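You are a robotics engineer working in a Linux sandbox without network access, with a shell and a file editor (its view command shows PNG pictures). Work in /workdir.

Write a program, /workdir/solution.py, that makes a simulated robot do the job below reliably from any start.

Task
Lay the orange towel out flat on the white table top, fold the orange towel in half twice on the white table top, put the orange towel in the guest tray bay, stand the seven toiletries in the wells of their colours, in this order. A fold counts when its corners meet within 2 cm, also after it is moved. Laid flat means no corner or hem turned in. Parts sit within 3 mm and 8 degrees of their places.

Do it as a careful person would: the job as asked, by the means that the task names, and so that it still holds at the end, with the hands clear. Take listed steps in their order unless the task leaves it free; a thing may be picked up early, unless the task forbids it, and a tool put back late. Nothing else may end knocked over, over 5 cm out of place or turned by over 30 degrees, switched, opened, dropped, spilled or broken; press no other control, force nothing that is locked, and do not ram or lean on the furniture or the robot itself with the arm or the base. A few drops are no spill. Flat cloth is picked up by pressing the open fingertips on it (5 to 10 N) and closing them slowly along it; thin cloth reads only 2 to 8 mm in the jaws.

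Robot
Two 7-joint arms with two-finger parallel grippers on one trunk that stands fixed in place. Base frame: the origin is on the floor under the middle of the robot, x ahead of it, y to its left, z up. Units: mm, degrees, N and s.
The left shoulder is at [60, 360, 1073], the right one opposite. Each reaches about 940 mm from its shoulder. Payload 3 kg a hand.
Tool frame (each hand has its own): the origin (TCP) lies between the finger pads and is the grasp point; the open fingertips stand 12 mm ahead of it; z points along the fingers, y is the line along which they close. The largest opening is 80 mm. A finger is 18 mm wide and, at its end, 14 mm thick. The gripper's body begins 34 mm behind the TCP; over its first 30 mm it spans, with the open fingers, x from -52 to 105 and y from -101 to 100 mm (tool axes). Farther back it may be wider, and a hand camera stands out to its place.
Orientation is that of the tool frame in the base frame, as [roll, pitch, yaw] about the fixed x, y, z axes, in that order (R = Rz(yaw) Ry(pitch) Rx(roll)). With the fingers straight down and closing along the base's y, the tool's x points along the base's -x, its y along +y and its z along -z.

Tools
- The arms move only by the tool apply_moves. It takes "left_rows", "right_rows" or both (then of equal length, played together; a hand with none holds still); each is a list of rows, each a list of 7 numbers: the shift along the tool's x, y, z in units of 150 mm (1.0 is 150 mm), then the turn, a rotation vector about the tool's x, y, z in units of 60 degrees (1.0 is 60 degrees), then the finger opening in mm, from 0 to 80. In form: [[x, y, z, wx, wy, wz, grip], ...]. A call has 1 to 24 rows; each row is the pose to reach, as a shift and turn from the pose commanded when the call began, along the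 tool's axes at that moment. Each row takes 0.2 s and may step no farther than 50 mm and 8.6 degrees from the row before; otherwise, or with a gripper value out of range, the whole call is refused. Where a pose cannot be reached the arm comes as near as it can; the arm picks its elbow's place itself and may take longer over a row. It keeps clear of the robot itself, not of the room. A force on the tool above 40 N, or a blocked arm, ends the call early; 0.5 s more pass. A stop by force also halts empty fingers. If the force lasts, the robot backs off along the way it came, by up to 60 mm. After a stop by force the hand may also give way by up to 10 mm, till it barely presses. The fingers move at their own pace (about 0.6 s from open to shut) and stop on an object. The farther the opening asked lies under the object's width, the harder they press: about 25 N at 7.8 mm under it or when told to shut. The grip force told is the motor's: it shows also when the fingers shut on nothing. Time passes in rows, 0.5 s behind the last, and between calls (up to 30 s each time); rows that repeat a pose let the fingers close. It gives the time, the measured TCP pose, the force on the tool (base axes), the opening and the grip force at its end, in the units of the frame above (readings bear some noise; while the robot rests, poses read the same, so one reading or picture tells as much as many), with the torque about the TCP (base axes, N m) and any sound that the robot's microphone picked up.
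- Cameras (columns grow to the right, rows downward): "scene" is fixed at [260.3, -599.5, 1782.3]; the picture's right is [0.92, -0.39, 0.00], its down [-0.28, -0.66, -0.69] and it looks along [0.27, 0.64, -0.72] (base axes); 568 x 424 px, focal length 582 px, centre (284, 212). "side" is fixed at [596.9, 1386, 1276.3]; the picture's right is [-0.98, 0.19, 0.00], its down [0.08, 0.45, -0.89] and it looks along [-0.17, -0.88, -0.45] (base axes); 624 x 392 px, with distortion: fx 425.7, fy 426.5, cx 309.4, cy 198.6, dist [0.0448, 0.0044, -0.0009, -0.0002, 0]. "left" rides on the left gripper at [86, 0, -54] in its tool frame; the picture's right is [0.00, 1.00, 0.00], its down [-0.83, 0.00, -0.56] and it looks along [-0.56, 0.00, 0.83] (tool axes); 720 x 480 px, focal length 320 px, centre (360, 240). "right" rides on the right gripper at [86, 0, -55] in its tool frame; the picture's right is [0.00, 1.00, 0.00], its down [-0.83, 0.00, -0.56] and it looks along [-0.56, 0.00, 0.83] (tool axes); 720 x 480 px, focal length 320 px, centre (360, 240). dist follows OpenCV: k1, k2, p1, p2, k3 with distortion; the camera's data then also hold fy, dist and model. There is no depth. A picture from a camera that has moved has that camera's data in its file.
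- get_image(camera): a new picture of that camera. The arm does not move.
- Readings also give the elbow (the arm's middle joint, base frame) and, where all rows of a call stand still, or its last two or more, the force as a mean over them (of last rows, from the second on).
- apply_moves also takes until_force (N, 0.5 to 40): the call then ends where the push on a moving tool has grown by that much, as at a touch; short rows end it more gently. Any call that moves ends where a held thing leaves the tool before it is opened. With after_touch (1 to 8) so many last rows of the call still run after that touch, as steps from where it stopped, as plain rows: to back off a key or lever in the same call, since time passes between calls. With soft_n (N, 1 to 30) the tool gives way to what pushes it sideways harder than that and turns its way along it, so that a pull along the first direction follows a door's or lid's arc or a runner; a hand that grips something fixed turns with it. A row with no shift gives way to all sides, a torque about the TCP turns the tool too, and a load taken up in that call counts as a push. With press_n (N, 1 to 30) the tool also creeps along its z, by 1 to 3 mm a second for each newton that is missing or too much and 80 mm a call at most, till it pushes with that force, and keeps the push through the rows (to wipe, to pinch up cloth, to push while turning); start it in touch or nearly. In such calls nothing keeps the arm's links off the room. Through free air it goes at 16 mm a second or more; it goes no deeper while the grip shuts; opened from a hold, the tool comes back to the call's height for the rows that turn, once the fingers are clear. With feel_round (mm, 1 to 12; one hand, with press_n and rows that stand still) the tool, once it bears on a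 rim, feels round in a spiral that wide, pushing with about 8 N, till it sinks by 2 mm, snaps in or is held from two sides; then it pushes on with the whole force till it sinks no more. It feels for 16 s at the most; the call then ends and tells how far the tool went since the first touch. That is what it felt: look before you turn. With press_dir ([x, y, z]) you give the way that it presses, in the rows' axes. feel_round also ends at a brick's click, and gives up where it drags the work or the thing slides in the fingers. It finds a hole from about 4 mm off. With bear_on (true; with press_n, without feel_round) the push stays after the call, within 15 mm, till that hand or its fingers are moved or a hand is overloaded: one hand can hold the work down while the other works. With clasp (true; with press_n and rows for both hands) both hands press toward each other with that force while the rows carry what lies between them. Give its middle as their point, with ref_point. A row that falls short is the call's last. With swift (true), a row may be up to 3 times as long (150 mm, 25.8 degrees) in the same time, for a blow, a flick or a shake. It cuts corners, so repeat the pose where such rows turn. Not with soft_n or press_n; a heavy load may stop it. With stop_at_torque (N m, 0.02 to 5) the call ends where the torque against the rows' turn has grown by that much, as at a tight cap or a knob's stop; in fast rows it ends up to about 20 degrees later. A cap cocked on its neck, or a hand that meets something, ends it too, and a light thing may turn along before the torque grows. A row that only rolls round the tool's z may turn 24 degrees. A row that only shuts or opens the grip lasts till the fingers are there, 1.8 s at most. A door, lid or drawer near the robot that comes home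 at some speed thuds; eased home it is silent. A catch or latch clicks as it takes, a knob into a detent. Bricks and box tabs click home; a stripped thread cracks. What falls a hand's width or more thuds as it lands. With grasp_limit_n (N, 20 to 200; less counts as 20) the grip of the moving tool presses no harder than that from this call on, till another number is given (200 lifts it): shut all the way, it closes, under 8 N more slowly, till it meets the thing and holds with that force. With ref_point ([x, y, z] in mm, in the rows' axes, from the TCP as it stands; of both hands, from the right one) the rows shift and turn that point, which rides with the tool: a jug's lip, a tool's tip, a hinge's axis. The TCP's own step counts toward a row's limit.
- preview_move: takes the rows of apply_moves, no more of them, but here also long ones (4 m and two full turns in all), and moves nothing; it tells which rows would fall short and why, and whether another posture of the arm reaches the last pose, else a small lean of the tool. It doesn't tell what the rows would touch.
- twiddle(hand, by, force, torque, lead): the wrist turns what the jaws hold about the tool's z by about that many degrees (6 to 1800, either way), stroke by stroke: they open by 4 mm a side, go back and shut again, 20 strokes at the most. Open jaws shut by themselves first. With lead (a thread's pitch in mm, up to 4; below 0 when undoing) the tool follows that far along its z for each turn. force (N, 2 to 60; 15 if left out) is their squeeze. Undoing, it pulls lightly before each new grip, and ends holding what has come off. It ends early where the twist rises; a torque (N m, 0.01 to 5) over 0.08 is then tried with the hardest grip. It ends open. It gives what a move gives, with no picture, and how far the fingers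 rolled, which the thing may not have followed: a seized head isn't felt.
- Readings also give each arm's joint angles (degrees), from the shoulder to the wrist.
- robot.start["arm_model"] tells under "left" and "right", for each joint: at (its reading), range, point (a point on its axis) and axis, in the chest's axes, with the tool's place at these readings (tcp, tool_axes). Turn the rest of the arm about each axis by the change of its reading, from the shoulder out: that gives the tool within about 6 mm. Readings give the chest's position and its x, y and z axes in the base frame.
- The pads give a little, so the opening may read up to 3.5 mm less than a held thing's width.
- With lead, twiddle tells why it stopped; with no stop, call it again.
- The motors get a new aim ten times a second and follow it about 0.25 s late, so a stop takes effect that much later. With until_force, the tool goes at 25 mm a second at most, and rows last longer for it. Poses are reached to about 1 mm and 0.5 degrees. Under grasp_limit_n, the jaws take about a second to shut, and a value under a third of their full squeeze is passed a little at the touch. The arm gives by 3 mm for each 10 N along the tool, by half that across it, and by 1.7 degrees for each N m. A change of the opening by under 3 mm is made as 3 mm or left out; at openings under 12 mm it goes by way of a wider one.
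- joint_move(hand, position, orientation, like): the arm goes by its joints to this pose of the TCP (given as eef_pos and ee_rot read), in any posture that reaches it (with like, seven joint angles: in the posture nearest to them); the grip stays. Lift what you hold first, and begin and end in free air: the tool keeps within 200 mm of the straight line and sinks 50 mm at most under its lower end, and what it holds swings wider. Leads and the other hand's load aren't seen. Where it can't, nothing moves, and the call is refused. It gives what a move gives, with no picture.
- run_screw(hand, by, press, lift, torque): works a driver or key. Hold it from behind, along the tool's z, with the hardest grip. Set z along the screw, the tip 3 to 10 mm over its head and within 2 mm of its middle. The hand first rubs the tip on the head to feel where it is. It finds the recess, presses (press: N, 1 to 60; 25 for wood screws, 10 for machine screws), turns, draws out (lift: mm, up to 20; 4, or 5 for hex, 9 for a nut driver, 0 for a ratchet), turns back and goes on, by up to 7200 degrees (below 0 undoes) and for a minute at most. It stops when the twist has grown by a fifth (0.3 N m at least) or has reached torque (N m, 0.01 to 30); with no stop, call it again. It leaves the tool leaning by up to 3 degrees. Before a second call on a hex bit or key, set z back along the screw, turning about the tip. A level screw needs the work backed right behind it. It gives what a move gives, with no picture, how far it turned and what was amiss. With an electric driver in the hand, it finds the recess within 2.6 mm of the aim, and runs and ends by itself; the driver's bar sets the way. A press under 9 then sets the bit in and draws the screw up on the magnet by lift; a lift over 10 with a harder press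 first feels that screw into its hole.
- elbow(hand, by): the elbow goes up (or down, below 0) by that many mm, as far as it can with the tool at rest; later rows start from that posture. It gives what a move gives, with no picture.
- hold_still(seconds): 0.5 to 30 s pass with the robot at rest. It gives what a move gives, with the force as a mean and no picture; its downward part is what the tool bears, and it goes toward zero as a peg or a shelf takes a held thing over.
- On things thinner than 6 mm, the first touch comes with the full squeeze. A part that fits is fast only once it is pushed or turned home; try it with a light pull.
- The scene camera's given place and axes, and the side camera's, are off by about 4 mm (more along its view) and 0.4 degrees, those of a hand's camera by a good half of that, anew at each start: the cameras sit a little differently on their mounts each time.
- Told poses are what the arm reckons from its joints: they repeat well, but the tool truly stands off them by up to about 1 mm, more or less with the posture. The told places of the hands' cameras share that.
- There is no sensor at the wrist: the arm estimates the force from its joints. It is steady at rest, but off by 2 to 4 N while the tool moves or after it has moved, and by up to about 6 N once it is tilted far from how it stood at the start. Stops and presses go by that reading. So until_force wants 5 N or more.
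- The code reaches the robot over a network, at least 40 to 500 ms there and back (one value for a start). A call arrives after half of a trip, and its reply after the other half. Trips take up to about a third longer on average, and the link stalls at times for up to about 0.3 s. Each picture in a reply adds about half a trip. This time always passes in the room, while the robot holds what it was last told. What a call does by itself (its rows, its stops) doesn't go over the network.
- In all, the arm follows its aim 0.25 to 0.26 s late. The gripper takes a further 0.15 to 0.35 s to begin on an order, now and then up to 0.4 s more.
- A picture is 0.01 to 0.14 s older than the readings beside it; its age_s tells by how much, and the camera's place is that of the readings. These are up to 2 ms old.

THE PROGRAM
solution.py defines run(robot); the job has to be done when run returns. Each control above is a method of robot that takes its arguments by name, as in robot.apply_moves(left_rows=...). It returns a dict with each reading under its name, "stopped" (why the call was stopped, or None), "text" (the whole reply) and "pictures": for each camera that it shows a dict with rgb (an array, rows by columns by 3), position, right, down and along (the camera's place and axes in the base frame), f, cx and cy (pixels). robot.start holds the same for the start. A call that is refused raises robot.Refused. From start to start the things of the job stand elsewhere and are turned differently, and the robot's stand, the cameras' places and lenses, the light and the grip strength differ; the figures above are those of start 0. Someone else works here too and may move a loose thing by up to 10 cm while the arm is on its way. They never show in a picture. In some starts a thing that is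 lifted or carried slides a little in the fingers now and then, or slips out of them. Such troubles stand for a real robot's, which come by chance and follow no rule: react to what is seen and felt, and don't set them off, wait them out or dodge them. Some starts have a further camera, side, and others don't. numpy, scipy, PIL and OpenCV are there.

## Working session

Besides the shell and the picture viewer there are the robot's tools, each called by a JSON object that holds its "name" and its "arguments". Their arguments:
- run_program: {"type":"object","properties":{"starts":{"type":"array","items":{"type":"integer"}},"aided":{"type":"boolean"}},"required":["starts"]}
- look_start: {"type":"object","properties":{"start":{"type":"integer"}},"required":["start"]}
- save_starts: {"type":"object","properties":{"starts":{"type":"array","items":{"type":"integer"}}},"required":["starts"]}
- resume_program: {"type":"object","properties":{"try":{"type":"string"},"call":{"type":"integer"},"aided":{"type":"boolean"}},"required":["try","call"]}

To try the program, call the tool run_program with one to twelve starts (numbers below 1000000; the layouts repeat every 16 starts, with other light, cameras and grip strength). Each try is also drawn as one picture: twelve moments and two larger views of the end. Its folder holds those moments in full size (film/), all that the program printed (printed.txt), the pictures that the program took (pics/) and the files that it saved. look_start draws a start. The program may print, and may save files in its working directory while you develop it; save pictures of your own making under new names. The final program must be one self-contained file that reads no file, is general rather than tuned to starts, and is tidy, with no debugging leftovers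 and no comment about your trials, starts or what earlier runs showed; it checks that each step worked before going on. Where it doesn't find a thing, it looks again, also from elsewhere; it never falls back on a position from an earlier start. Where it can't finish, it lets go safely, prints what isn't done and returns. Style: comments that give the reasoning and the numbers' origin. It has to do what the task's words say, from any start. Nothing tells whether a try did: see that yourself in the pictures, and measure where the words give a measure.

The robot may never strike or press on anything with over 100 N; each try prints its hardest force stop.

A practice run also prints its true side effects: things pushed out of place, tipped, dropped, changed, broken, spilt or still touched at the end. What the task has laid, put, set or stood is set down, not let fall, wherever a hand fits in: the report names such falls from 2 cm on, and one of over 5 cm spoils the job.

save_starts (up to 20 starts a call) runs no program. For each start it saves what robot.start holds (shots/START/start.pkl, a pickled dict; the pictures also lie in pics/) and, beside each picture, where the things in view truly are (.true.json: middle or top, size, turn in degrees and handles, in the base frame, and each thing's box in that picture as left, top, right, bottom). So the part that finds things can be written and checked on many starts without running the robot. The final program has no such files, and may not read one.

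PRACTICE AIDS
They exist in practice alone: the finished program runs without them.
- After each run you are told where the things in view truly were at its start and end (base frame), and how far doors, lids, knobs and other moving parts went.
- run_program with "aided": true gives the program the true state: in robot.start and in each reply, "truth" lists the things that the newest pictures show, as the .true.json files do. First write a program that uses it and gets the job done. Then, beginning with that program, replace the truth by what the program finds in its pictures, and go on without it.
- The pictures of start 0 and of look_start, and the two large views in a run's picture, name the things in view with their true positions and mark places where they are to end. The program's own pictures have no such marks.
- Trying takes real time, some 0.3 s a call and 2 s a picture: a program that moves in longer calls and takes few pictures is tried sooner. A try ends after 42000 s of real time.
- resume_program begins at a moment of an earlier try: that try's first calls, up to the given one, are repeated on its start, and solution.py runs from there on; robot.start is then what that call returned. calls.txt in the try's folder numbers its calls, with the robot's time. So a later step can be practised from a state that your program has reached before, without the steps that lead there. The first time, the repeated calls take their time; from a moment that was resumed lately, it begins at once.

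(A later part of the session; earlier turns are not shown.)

View /workdir/v/a.jpg

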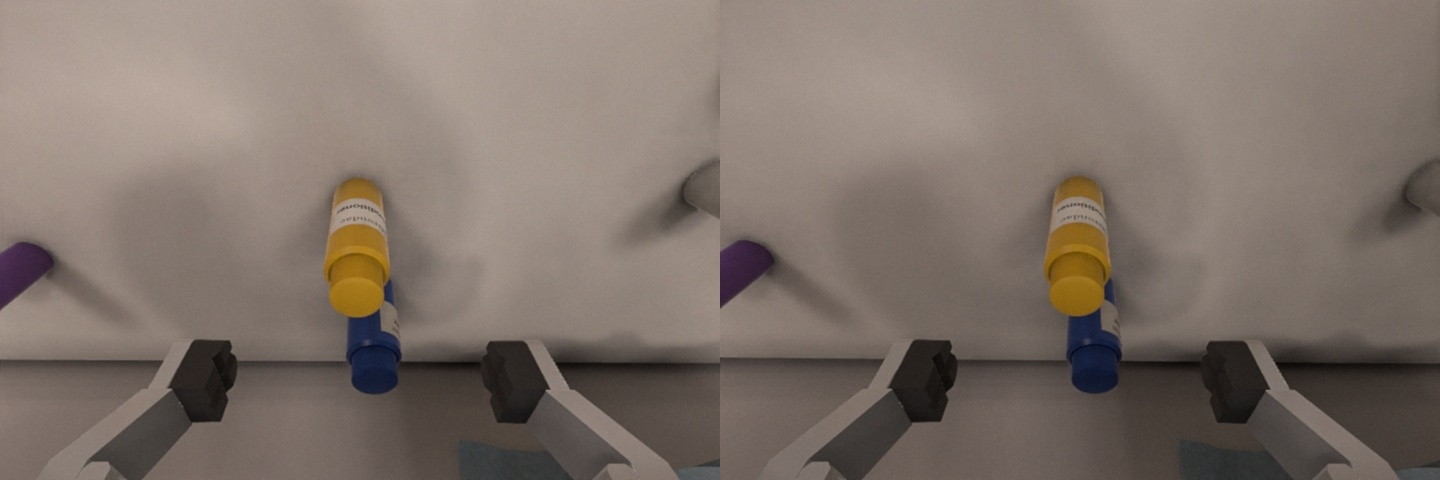

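```bash
cd /workdir; wc -l p/*.py; cat p/c_room.py
```

```text
   302 p/a_arms.py
   392 p/b_see.py
   195 p/c_room.py
    61 p/d_outline.py
   397 p/e_bottles.py
   503 p/f_towel.py
     8 p/t_bottles.py
    22 p/t_carry.py
    39 p/t_dev.py
    10 p/t_flat.py
    15 p/t_fold2.py
    21 p/t_full.py
     8 p/t_lying.py
    19 p/t_probe.py
    16 p/t_rel.py
    19 p/t_survey.py
    21 p/t_towel.py
  2048 total

# ---------------------------------------------------------------- the room

# The hand behind its fingers as boxes in the tool frame: body, the box on its back, camera, wrist.
HAND_BOXES = [((-32, 32), (-102, 102), (-105, -34)), ((-53, -30), (-40, 40), (-100, -34)),
              ((30, 120), (-24, 24), (-100, -40)), ((-55, 55), (-55, 55), (-270, -100))]
WALL_FITTINGS = 75.     # how far the rail and the hand towel on it stand out from the wall


def hand_corners(pose):
    """The corners of each of the hand's boxes, fingers last."""
    return np.array([box_corners(box) for box in HAND_BOXES + finger_boxes(pose[6])]) @ axes(pose).T + pose[:3]


class Room:
    """What is known of the table, the tray and the bottles, kept up to date from the pictures."""

    def __init__(self, arms):
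        self.arms = arms
        self.loose = {}         # name -> (foot, axis) of the bottles that are not in their wells
        self.cloth = np.zeros((0, 3))       # points on the towel while it is on the table
        self.site = None        # the near right corner of the place kept free for laying out the towel
        self.bay_top = Tray.FLOOR
        self.upset = set()      # names of the bottles that may have fallen over
        self.mirages = []       # places where a closer look showed no lying bottle after all
        self.seated = set()     # names of the bottles that are in their wells
        self.tray = self.near = self.far = self.left = self.right = None
        self.bare_wall = np.array([])       # values of y at which nothing hangs on the wall

    def survey(self):
        """Finds the tray, the table's edges and the bottles."""
        arms, pictures = self.arms, []
        for x, y, height in ((420, 280, 480), (480, 200, 520), (400, 480, 520)):
            arms.move({hand: [arms.viewpoint((x, y * SIDE[hand]), height, 12)] * 2 for hand in HANDS})
            pictures += [arms.picture(hand) for hand in HANDS]
            self.tray = next(filter(None, map(Tray.find, pictures)), None)
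            if self.tray is None:
                continue
            # The search for each edge starts on the table, just outside the tray.
            low, high = self.tray.outline().min(0), self.tray.outline().max(0)
            self.near = table_edge(pictures, 0, self.tray.centre[0], -1, (high[1] + 30, high[1] + 600))
            self.left = table_edge(pictures, 1, high[1] + 50, 1, (low[0], high[0] + 200))
            self.right = table_edge(pictures, 1, low[1] - 25, -1, (low[0], high[0] + 200))
            if None not in (self.near, self.left, self.right):
                break
        else:
            raise Trouble('the tray or the edges of the table were not found')
        pictures += self.scan()
        self.far = table_edge(pictures, 0, high[0] + 50, 1, (self.right + 30, self.left - 30))
        if self.far is None:
            raise Trouble('the far edge of the table was not found')
        arms.free_x = self.far - 230
        # The hand towel hangs down to about the bottles' caps; where it isn't seen to be absent, it counts as there.
        ys = np.arange(self.right - 100, self.left + 100, 10.)
        strip = grid(ys, TABLE + np.arange(100, 160., 10), self.far - WALL_FITTINGS + 10)[..., [2, 0, 1]]
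        seen = sum(p.sample(p.clear, strip).sum(1) for p in pictures)
        blue = sum(p.sample(p.clear * p.colour('pale blue'), strip).sum(1) for p in pictures)
        self.bare_wall = ys[ndimage.binary_erosion((seen > 1.5) & (blue < .25 * seen), iterations=3)]

    def find_tray(self):
        """Looks for the tray again, where it was and then round about."""
        for shift in ((0, 0), (0, -120), (0, 120), (100, 0)):
            x, y = self.tray.centre + shift
            tray = Tray.find(self.arms.look('right' if y < 60 else 'left', (max(x - 110, 380), y), 480, 12))
            if tray is not None:
                self.tray = tray
                return
        raise Trouble('the tray was not found')

    def scan(self):
        """Looks along the table for the bottles, from more places while one is in doubt. Returns the pictures."""
        pictures, best = [], {}
        x = min(self.near + 215, 560)
        views = [(x, self.right + along, 330, 35) for along in (170, 390, 610)]
        views += [(x - 70, self.right + along, 400, 8) for along in (230, 520)]
        views += [(x + 50, self.right + along, 300, 25) for along in (500, 280, 80)] + [(x - 20, self.right + 850, 420, 20)]
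        for x, y, height, pitch in views:
            if len(pictures) >= 3 and all(name in best and best[name][2] > .65 for name in BOTTLES.keys() - self.seated):
                break
            pictures.append(self.arms.look('right' if y < 60 else 'left', (x, y), height, pitch))
            for name, sighting in self.sightings(pictures[-1]).items():
                best[name] = max(sighting, best.get(name, sighting), key=SCORE)
        # A place known from close by is better than a sighting from afar, unless the bottle has moved.
        for name, (foot, axis, score) in best.items():
            if name not in self.loose or score > .65 and norm(foot - self.loose[name][0]) > 20:
                self.loose[name] = foot, axis
        return pictures

    def floor(self, xy):
        """The height of what a bottle would rest on: table, tray, or the towel in the bay."""
        uv = self.tray.local(xy)
        in_bay = np.all(np.abs(uv - Tray.BAY) < Tray.BAY_HALF, axis=-1)
        return np.where(in_bay, self.bay_top, np.where(np.all(np.abs(uv) < Tray.HALF, axis=-1), Tray.RIM, TABLE))

    def places(self, step, margin=10):
        """A grid of points on the table and the tray."""
        far = self.far or self.near + 700
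        xy = grid(np.arange(self.near + margin, far - margin, step), np.arange(self.right + margin, self.left - margin, step), 0)
        return raised(xy[..., :2], self.floor(xy[..., :2]))

    def crowds(self, xy, site, margin=0):
        """Whether a bottle here is in the way of the towel, laid out from this site, or of the hands that work on it."""
        x, y = (xy - site + [-margin, margin]).T
        beyond, beside = np.abs(self.tray.local(xy) - Tray.BAY - [0, 14]).T - margin    # from where it is let go in the bay
        return (x < WIDTH + 60) & (y > -140) | (x < WIDTH + 135) & (y > -60) | (beyond < 250) & (beside < 68)

    def free_spots(self, near):
        """Places on the table with room for the hand all round, the nearest first."""
        spots = self.places(30, 90).reshape(-1, 3)
        spots = spots[np.any(np.abs(self.tray.local(spots[:, :2])) > Tray.HALF + 60, axis=1) & (spots[:, 0] < self.far - 120)]
        if self.site is not None:
            spots = spots[~self.crowds(spots[:, :2], self.site, 20)]
        crowd = np.linalg.norm(spots[:, None, :2] - self.obstacles()[::5, :2], axis=-1).min(1)
        return spots[np.argsort(np.linalg.norm(spots[:, :2] - near, axis=1) + 8 * np.maximum(110 - crowd, 0)
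                                + 3 * np.maximum(spots[:, 0] - self.far + 170, 0))]

    def unhidden(self, picture):
        """A mask that leaves out the seated bottles."""
        mask = np.ones_like(picture.clear)
        for name in self.seated:
            picture.cover(mask, BOTTLES[name].body(self.tray.seat(name)), 2)
        return mask

    def sightings(self, picture):
        """Name -> (foot, axis, score) of the loose bottles that the picture shows, standing or lying."""
        places, found, ignore = self.places(3).reshape(-1, 3), {}, self.unhidden(picture)
        for index in range(7):
            picture.cover(ignore, self.tray.patch(index).reshape(-1, 3), 0)
        for name in sorted(BOTTLES.keys() - self.seated, key='white'.__eq__):   # white last: labels are white too
            bottle = BOTTLES[name]
            best = bottle.find(picture, places, UP, ignore)
            if best[2] < .64 and name in self.upset:
                real = np.all([np.linalg.norm(places - place, axis=1) > 60 for place in self.mirages + [0]], axis=0)
                best = max(best, bottle.find_lying(picture, places[real], ignore), key=SCORE)
            if best[2] > (.54 if best[1][2] > .5 else .48):
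                found[name] = best
                picture.cover(ignore, bottle.body(*best[:2]), 0)
        return found

    def confirm(self, picture, name, ways=(1,)):
        """Corrects the places of the bottles from a close picture, which must show the named one."""
        foot, axis = self.loose.pop(name)
        standing = {n: seen[:2] for n, seen in self.sightings(picture).items() if seen[2] > .62 and seen[1][2] > .5}
        self.loose.update(standing)
        if axis[2] < .5 and name not in standing:
            *place, score = BOTTLES[name].fit_lying(picture, foot, axis, ways)
            log('   lying', *place, score)
            if score > .45:
                self.loose[name] = tuple(place)
                return
            self.mirages.append(foot + axis * BOTTLES[name].height / 2)
        if axis[2] < .5 or name not in standing:
            raise Trouble(f'the {name} bottle is not where it was')

    def check_wells(self):
        """Finds out which bottles stand in their wells, from beside the row, where a wrong height would show."""
        spot = self.tray.point([0, Tray.WELL + 85])
        picture = self.arms.look('right', spot, 320, 0, easy_yaw('right', spot, self.tray.angle + 90))
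        tray = self.tray.refined(picture, 6, ignore=self.unhidden(picture))
        if tray.match < .35:
            raise Trouble('the tray is not where it was')
        self.tray, self.seated = tray, set()
        for name, bottle in BOTTLES.items():
            seat = tray.seat(name)
            feet = grid(*(seat[:2, None] + np.arange(-12, 13, 2.)), seat[2]).reshape(-1, 3)
            foot, _, score = bottle.find(picture, feet, span=(WELL_DEPTH + 10, 99))
            log('   well', name, foot - seat, score)
            if score > .4 and norm(foot - seat) < 4:
                self.seated.add(name)
                self.loose.pop(name, None)

    def obstacles(self, without=None, cloth=True):
        """Points on all the bottles but one, on the tray's rim and on the towel."""
        bodies = [BOTTLES[name].body(*place) for name, place in self.loose.items() if name != without]
        bodies += [BOTTLES[name].body(self.tray.seat(name)) for name in self.seated]
        corners = self.tray.point((Tray.HALF - 4) * [[1, 1], [1, -1], [-1, -1], [-1, 1]])
        rim = raised(np.linspace(corners, np.roll(corners, 1, axis=0), 25).reshape(-1, 2), Tray.RIM)
        return np.vstack(bodies + [rim] + [self.cloth] * cloth)

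    def clearance(self, pose, obstacles):
        """The least distance of the hand from the obstacles, the wall, the tray and, but for the fingers, the table."""
        turn, boxes = axes(pose), np.array(HAND_BOXES + finger_boxes(pose[6]), float)
        local = ((obstacles - pose[:3]) @ turn)[:, None]
        outside = np.maximum(boxes[..., 0] - local, local - boxes[..., 1])
        gap = np.min(np.linalg.norm(np.maximum(outside, 0), axis=-1) + np.minimum(outside.max(-1), 0))
        corners = hand_corners(pose)
        x, y, z = corners.reshape(-1, 3).T
        wall = self.far - x - np.where(z > TABLE + 280, WALL_FITTINGS, 8)
        # The hand towel hangs free, so it may be brushed where a bottle stands right under it.
        hung = (z > TABLE + 85) & (np.abs(y[:, None] - np.append(self.bare_wall, np.inf)).min(1) > 6)
        soft = np.where(hung, (self.far - x - WALL_FITTINGS + 28) / 2, np.inf)
        body = corners[:len(HAND_BOXES)].reshape(-1, 3)
        over_tray = np.all(np.abs(self.tray.local(body[:, :2])) < Tray.HALF + 25, axis=1)
        height = body[:, 2] - np.where(over_tray, max(Tray.RIM, self.bay_top), TABLE)
        return min(gap, wall.min(), soft.min(), height.min())
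```

```bash
cd /workdir; cat p/e_bottles.py
```

```text
# ---------------------------------------------------------------- standing the bottles in their wells

PITCHES = (0, 12, -15, 22, -25, 30)     # of the hand, at which its camera sees a held bottle's foot
STEEP_PITCHES = (35, -35, 40, -45, -55, -62, -70)     # good enough for moving a bottle to an easier spot
LYING_PITCH = 20        # the most at which the camera still clears the table when the TCP is at a lying bottle
SKIM = 22               # a carried bottle's height over what is under it: room to slide a little, but no long fall


class Stocker:
    """Stands the toiletries in their wells."""

    def __init__(self, room):
        self.room, self.arms = room, room.arms
        self.hand = self.bottle = self.pitch = None     # bottle is None unless one is in the fingers
        self.hang = self.width = 0.     # from the TCP to the held bottle's foot, and between the fingers
        self.efforts = {}

    # ---- choosing poses

    @staticmethod
    def hold_height(bottle):
        """The pads take the body at its shoulder, so that the hand, 34 higher, clears the seated neighbours."""
        return 44 if bottle.shoulder == bottle.height else max(bottle.shoulder - 6, 58)

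    def above(self, pose, by, grip=None):
        """The pose raised; near the wall, a hand that leans toward it also backs off along its fingers."""
        pose = lifted(pose, by, grip)
        if pose[0] > self.arms.free_x:
            pose[0] -= by * max(np.tan(np.radians(pose[4])), 0)
        return pose

    def best_pose(self, hand, bottle, point, pitch, spare, obstacles, yaws=None, hang=0):
        """(cost, pose) of the best yaw for holding a bottle at a point; `spare` is the opening beyond its width."""
        best, middle = (np.inf, None), middle_yaw(hand, point)
        for yaw in wrap(np.arange(0, 360, 10.) if yaws is None else np.array(yaws), middle):
            pose = pitched(point, yaw, pitch, 2 * bottle.radius + spare)
            cost = abs(wrap(yaw)) / 30          # the wrist is most at ease with the camera on the robot's side
            way = [self.above(pose, by) for by in (0, 30, 60, 95)]
            if cost >= best[0] or abs(yaw - middle) > 145 or not all(in_reach(hand, p) for p in way):
                continue
            room = min(self.room.clearance(p, obstacles) for p in way)
            cost += 2 * max(.7 * spare - room, 0)
            if hang:        # nothing should stand between the camera and the foot when it is over its well
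                foot = point - (hang - WELL_DEPTH - 10) * UP
                sight = point + axes(pose) @ CAMERA - foot
                share = np.clip((obstacles - foot) @ sight / (sight @ sight), 0, 1)
                cost += max(13 - np.linalg.norm(obstacles - foot - np.outer(share, sight), axis=1).min(), 0)
            if room > 2 and cost < best[0]:
                best = cost, pose
        return best

    def take_pose(self, hand, name, pitch):
        room, bottle = self.room, BOTTLES[name]
        foot, axis = room.loose[name]
        if axis[2] > .5:
            return self.best_pose(hand, bottle, foot + self.hold_height(bottle) * UP, pitch, 20, room.obstacles(name))
        # A lying bottle is held just under its shoulder, and high enough for the fingertips to clear the floor.
        # If it is only to be laid elsewhere, it may be held either way round, and near its foot too.
        only_moved = pitch != LYING_PITCH
        points = [foot + along * axis + max(16.5 - bottle.radius, 0) * UP for along in (bottle.shoulder - 10, 16)[:1 + only_moved]]
        yaws = (bearing(-axis), bearing(axis))[:1 + only_moved]
        return min((self.best_pose(hand, bottle, point, pitch, 16, room.obstacles(name), yaws) for point in points),
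                   key=operator.itemgetter(0))

    def put_pose(self, hand, name, pitch, obstacles):
        hang = self.hold_height(BOTTLES[name])
        return self.best_pose(hand, BOTTLES[name], self.room.tray.seat(name) + hang * UP, pitch, 10, obstacles, hang=hang)

    def effort(self, name, seated):
        """How awkward it is to reach this bottle's well between the seated ones."""
        tray = self.room.tray
        near = frozenset(n for n in seated if abs(tray.order.index(n) - tray.order.index(name)) < 3)
        if (name, near) not in self.efforts:
            bodies = np.vstack([BOTTLES[n].body(tray.seat(n)) for n in near] + [np.zeros(3)])
            self.efforts[name, near] = min(100, *(
                abs(pitch) / 2 + abs(tray.well(name)[1] - SHOULDER[hand][1]) / 60 + self.put_pose(hand, name, pitch, bodies)[0]
                for pitch in PITCHES for hand in HANDS))
        return self.efforts[name, near]

    def harm(self, name):
        """How much this bottle, once seated, would be in the way at the empty wells."""
        seated = self.room.seated
        return sum(max(self.effort(other, seated | {name}) - self.effort(other, seated) - 6, 0)
                   for other in BOTTLES.keys() - seated - {name})

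    def choose(self, handicaps):
        """(name, hand, pitch) of the standing bottle that is easiest to take straight to its well, or None."""
        room, best = self.room, (np.inf, None)
        harms = {name: self.harm(name) for name in BOTTLES.keys() - room.seated}
        names = [name for name, (_, axis) in room.loose.items() if axis[2] > .5 and harms[name] == min(harms.values())]
        for pitch, name, hand in itertools.product(PITCHES, names, HANDS):
            across = abs(room.loose[name][0][1] - SHOULDER[hand][1]) + abs(room.tray.well(name)[1] - SHOULDER[hand][1])
            cost = abs(pitch) / 2 + across / 100 + handicaps[name, hand, pitch]
            if handicaps[name, hand, pitch] >= 20:
                continue
            if cost < best[0]:
                cost += self.take_pose(hand, name, pitch)[0]
            if cost < best[0]:
                cost += self.put_pose(hand, name, pitch, room.obstacles(name))[0]
            if cost < best[0]:
                best = cost, (name, hand, pitch)
        return best[1]

    # ---- moving

    def travel(self, hand, pose):
        """Up, across and down to a pose, drawing back from the wall while the hand turns."""
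        arms = self.arms
        arms.unwind(hand)
        arms.make_room(hand, pose)
        over = self.above(pose, max(TRAVEL - pose[2], 0))
        turned = over.copy()
        turned[0] = min(over[0], arms.free_x)
        if not in_reach(hand, turned):
            turned[4:6] = least_lean(hand, turned)
        self.carry(hand, *arms.withdrawn(hand), turned, over, pose, pose)

    def carry(self, hand, *way, **options):
        arms, bottle = self.arms, self.bottle
        if arms.go(hand, *way, least_gap=bottle and self.width - 3, **options) != 'slipped':
            return
        self.width, self.hang = arms.gap(hand), bottle.height + 8
        if self.width < bottle.cap:     # otherwise the fingers have caught it again by its cap
            self.room.upset.add(bottle.name)
            self.let_go(80)
        raise Trouble('a bottle slipped in the fingers')

    def low_way(self, goal):
        """Poses that take the held bottle to the goal round the other things rather than high over them."""
        arms, room, start = self.arms, self.room, self.arms.pose[self.hand]
        # How low hand and bottle reach within each distance of the TCP, whatever their yaw.
        corners = hand_corners(lifted(start, 0, 2 * self.bottle.radius)) - start[:3]
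        shape = np.linspace(corners[:, :, None], corners[:, None], 6).reshape(-1, 3)
        shape = np.vstack([shape, [self.bottle.radius, 0, -self.hang]])
        distances = np.arange(0, 330., 5)
        lowest = np.array([shape[np.hypot(*shape[:, :2].T) + 14 > d, 2].min(initial=500) for d in distances])
        places = room.places(12, 0)
        xy, floor = places[..., :2].reshape(-1, 2), places[..., 2].ravel()
        things = np.vstack([room.obstacles(), raised(xy, np.maximum(floor, Tray.RIM))[floor > TABLE]])
        height = np.full(len(xy), TABLE + self.hang)
        for thing in things:
            height = np.maximum(height, thing[2] - np.interp(np.hypot(*(xy - thing[:2]).T), distances, lowest))
        # Height costs; so do the limits of the arm's reach, and places where a fallen bottle would be hard to get.
        own, other = (np.linalg.norm(xy - SHOULDER[hand][:2], axis=1) for hand in (self.hand, OTHER[self.hand]))
        shift = 3.6 * abs(self.pitch)       # of the wrist
        cramped = np.maximum(np.maximum(np.abs(own - 540) - 230, 310 - other) + shift, 0)
        space = np.minimum.reduce([spatial.cKDTree(things[:, :2]).query(xy)[0], xy[:, 0] - room.near,
                                   xy[:, 1] - room.right, room.left - xy[:, 1], room.far - 100 - xy[:, 0]])
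        cost = 1 + (height - TABLE - self.hang) / 20 + np.maximum(80 - space, 0) / 25 + cramped / 8
        pairs = spatial.cKDTree(xy).query_pairs(28, output_type='ndarray').T
        graph = sparse.coo_matrix((cost[pairs].sum(0) * np.linalg.norm(xy[pairs[0]] - xy[pairs[1]], axis=1), pairs),
                                  shape=(len(xy),) * 2)
        back = self.above(start, 60)
        first, last = (np.linalg.norm(xy - pose[:2], axis=1).argmin() for pose in (back, goal))
        toward = sparse.csgraph.dijkstra(graph, False, last, True)[1]
        path = [first]
        while path[-1] != last:
            path.append(toward[path[-1]])
        path = [first] + path + [last]
        zs = ndimage.maximum_filter1d(height[path], 3) + SKIM
        points = raised(np.vstack([start[:2], xy[path[1:-1]], goal[:2]]), zs)
        # The hand turns along the way, but not beside the wall or where the arm is cramped.
        turning = np.cumsum((points[:, 0] < arms.free_x + 25) / (1 + cramped[path]) + 1e-6)
        yaws = start[3] + (goal[3] - start[3]) * (turning - turning[0]) / (turning[-1] - turning[0])
        return [pitched(point, yaw, self.pitch, 0) for point, yaw in zip(points, yaws)] + [lifted(goal, zs[-1] - goal[2])]

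    def bring(self, goal):
        self.arms.make_room(self.hand, goal)
        way = self.low_way(lifted(goal, 0, 0))
        self.carry(self.hand, *way, way[-1], step=28)

    def take(self, name, hand, pitch):
        arms, room, bottle = self.arms, self.room, BOTTLES[name]
        take = self.take_pose(hand, name, pitch)[1]
        for _ in range(5):
            if take is None:
                raise Trouble(f'no clear way to grasp the {name} bottle')
            rise = room.floor(take[:2]) + 120 - take[2]     # the fingertips stay 20 over the tallest bottle
            self.travel(hand, self.above(take, rise, 80))
            room.confirm(arms.picture(hand), name)
            planned, take = take, self.take_pose(hand, name, pitch)[1]
            if take is None or norm(take[:3] - planned[:3]) > 12 or abs(take[3] - planned[3]) > 35:
                continue
            arms.go(hand, *[self.above(take, rise)] * 2)
            if not arms.go(hand, self.above(take, 25), take, step=10, until_force=6):
                break
            arms.go(hand, self.above(take, rise), step=20)
        else:
            raise Trouble(f'the {name} bottle keeps moving')
        arms.go(hand, dict(grip=0))
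        foot, axis = room.loose.pop(name)
        self.hand, self.bottle, self.pitch = hand, bottle, pitch
        self.hang, self.width = (arms.measured(hand)[:3] - foot) @ axis, arms.gap(hand)
        if abs(self.width - 2 * bottle.radius + 1) > 3.5:
            room.upset.add(name)
            self.let_go()
            raise Trouble(f'the fingers missed the {name} bottle')
        return axis

    def let_go(self, opening=None):
        opening, self.bottle = opening or 2 * self.bottle.radius + 10, None
        self.arms.sync(self.hand)
        here = self.arms.pose[self.hand]
        self.arms.go(self.hand, lifted(here, 1), lifted(here, 1, opening))
        self.arms.go(self.hand, *[self.above(here, by, opening) for by in (1, 15, 50, 90)], step=25)

    def lower(self, pose, step=3):
        """Goes down to a pose or till the bottle touches; returns how much higher the hand stayed."""
        self.carry(self.hand, lifted(pose, 0, 0), step=step, until_force=5)
        return self.arms.measured(self.hand)[2] - pose[2]

    # ---- the wells

    def foot_offset(self, play=2.5):
        """How far the held bottle's foot must go to be over its well; also corrects the tray's place.

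        A foot that has slid down looks like one that is nearer to the camera, so only `play` of that is believed.
        """
        arms, room, bottle = self.arms, self.room, self.bottle
        picture, expected = arms.picture(self.hand), arms.measured(self.hand)[:3] - self.hang * UP
        foot, match = bottle.held_foot(picture, expected)
        ignore = room.unhidden(picture)
        picture.cover(ignore, np.vstack([bottle.body(foot), bottle.body(expected + 30 * UP)]), 3)
        foot = expected + unit(foot - expected) * min(norm(foot - expected), play)
        tray = room.tray.refined(picture, 8, bottle.name, ignore)
        log('   foot', foot - expected, match, 'well', tray.well(bottle.name), tray.well(bottle.name) - room.tray.well(bottle.name), tray.match)
        if tray.match < .25 or match < .25 or norm(tray.centre - room.tray.centre) > 10:
            raise Trouble('the tray has been moved, or the bottle hangs askew')
        if tray.match > .5:
            room.tray = tray
        return room.tray.well(bottle.name) - foot[:2]

    def insert(self):
        """Lowers the held bottle into its well, which has only 1 mm of play all round."""
        arms, room, hand, name = self.arms, self.room, self.hand, self.bottle.name
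        put = self.put_pose(hand, name, self.pitch, room.obstacles())[1]
        if put is None:
            raise Trouble(f'no clear way to the {name} well')
        put[2], put[6] = Tray.FLOOR + self.hang, 0
        self.bring(put)
        if arms.pose[hand][2] > put[2] + WELL_DEPTH + 25:     # the well must be seen before going down between bottles
            self.foot_offset()
            put[:2] = room.tray.well(name)
        doubts, play = 0, 2.5
        for hop in [np.zeros(2)] * 2 + list(ring(1.6, 4)):
            # The foot's edge is told from the well's best when it is about 14 over the rim.
            short = self.lower(lifted(put, WELL_DEPTH + 14), 5) + WELL_DEPTH + 14
            if short < WELL_DEPTH + 17:
                self.carry(hand, lifted(put, WELL_DEPTH + 14))
                put[:2] += self.foot_offset(play) + hop
                self.carry(hand, *[lifted(put, WELL_DEPTH + 14)] * 2)
                short = self.lower(put)
            if 7 < short < 15:      # cocked in the well's mouth: rock it
                self.carry(hand, *[arms.pose[hand] + [*shift, 0, 0, 0, 0, 0] for shift in (*ring(1.5, 6), (0, 0))])
                short = self.lower(put)
            log('   short', short)
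            # The bottle may have slid in the fingers; a depth that repeats is the well's floor.
            doubts += short < 15
            if short < 7 or doubts > 1:
                self.let_go()
                room.seated.add(name)
                return
            if short > 15:          # on the rim, which tells how low the foot truly hangs
                self.hang, play = self.hang + short - WELL_DEPTH, 10
                put[2] = Tray.FLOOR + self.hang
            self.carry(hand, lifted(arms.pose[hand], 8), lifted(put, WELL_DEPTH + 14))
        raise Trouble(f'the {name} bottle did not go into its well')

    # ---- the table

    def free_pose(self, hand, name, pitch, hang, near, most=8):
        """A pose, costing `most` at most, that stands a bottle on a free spot of the table; or None.

        Once the towel is out of the way, the spot must also suit a hand that can reach the bottle's well.
        """
        room, bottle, obstacles = self.room, BOTTLES[name], self.room.obstacles(name)
        holds = [(other, lean) for lean in PITCHES for other in HANDS
                 if room.site is None and self.put_pose(other, name, lean, obstacles)[0] < 25]
        for spot in room.free_spots(near):
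            cost, pose = self.best_pose(hand, bottle, spot + hang * UP, pitch, 20, obstacles)
            onward = (self.best_pose(other, bottle, pose[:3], lean, 20, obstacles)[0] < 8 for other, lean in holds)
            if cost < most and (not holds or any(onward)):
                return pose
        return None

    def set_down(self):
        """Stands the held bottle on a free spot of the table."""
        name, here = self.bottle.name, self.arms.pose[self.hand][:2]
        for most in (8, 30):
            pose = self.free_pose(self.hand, name, self.pitch, self.hang, here, most)
            if pose is not None:
                self.bring(pose)
                break
        else:
            pose = lifted(self.arms.pose[self.hand], self.room.floor(here) + self.hang - self.arms.pose[self.hand][2])
        self.lower(lifted(pose, -26))
        self.let_go()
        self.room.loose[name] = raised(pose[:2], self.room.floor(pose[:2])), UP

    def shift(self, names):
        """Moves one of these standing bottles to a free spot; returns its name."""
        for most, pitch, name, hand in itertools.product((8, 30), PITCHES + STEEP_PITCHES, names, HANDS):
            foot, hang = self.room.loose[name][0], self.hold_height(BOTTLES[name])
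            if self.take_pose(hand, name, pitch)[0] < 25 and self.free_pose(hand, name, pitch, hang, foot[:2], most) is not None:
                self.take(name, hand, pitch)
                self.set_down()
                return name
        raise Trouble('no bottle can be moved aside')

    def stand_up(self, name):
        """Stands a lying bottle on its foot; if it lies awkwardly for that, lays it handier for the next time."""
        arms, room, bottle = self.arms, self.room, BOTTLES[name]
        middle = room.loose[name][0] + room.loose[name][1] * bottle.height / 2
        hands = sorted(HANDS, key=lambda hand: abs(middle[1] - SHOULDER[hand][1]))
        # Cap and foot are told apart best from straight above.
        room.confirm(arms.look(hands[0], middle[:2], 250), name, (1, -1))
        for pitch, hand in itertools.product((LYING_PITCH, 0, -20, -40), hands):
            if self.take_pose(hand, name, pitch)[1] is not None:
                break
        else:
            raise Trouble(f'the lying {name} bottle cannot be grasped')
        axis = self.take(name, hand, pitch)
        held = arms.pose[hand]
        if pitch == LYING_PITCH:
            # A quarter turn about the closing line; the squat jar rights itself from less, and the hand needs that room.
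            height, pitch = self.hang + 2, pitch - (86 if self.hang > 45 else 70)
            yaws = (-90, 90, -110, 110, -70, 70)
        else:
            height = held[2] - room.floor(held[:2])
            yaws = np.array([-90, 90]) + bearing(axis) - held[3]
        self.carry(hand, self.above(held, 20), self.above(held, 110), step=25)
        for spot in room.free_spots(held[:2])[:60]:
            pose = self.best_pose(hand, bottle, spot + height * UP, pitch, 16, room.obstacles(), yaws)[1]
            if pose is None:
                continue
            way = [pitched(spot + 140 * UP, pose[3], self.pitch, 0), lifted(pose, 140 - height, 0), lifted(pose, 15, 0)]
            if arms.can_follow(hand, *arms.withdrawn(hand), *way, pose):
                arms.make_room(hand, spot)
                self.carry(hand, *arms.withdrawn(hand), *way, step=30)
                break
        else:
            pose = held
            self.carry(hand, self.above(held, 15), step=25)
        self.lower(lifted(pose, -10))
        self.let_go(2 * bottle.radius + 16)

    def recover(self):
        """After a step has failed: puts down what is held, and makes sure of the tray and of what is in it."""
        try:
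            if self.bottle:
                self.set_down()
        except Trouble:
            self.arms.unwind(self.hand, always=True)
            raise
        try:
            self.room.check_wells()
        except Trouble:
            self.room.find_tray()
            self.room.check_wells()

    def run(self):
        room, shifted, handicaps, failed = self.room, set(), collections.Counter(), False
        for _ in range(30):
            choice = None
            try:
                if failed:
                    self.recover()
                    failed = False
                if len(room.seated) == len(BOTTLES):
                    room.check_wells()
                    if len(room.seated) == len(BOTTLES):
                        return
                if BOTTLES.keys() - room.seated - room.loose.keys():
                    room.scan()
                choice = self.choose(handicaps)
                lying = [name for name, (_, axis) in room.loose.items() if axis[2] < .5]
                log('choice', choice, lying)
                if choice:
                    self.take(*choice)
                    self.insert()
                elif lying:
                    choice = min(lying, key=handicaps.__getitem__)
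                    self.stand_up(choice)
                elif room.loose.keys() - shifted:
                    shifted.add(self.shift(room.loose.keys() - shifted))
                else:
                    room.upset, room.mirages, room.loose = set(BOTTLES), [], {}
                    room.check_wells()
                    shifted.clear()
                    handicaps.clear()
            except Trouble as trouble:
                log('TROUBLE', trouble)
                failed = True
                handicaps[choice] += 7
        raise Trouble('not every toiletry stands in its well')
```

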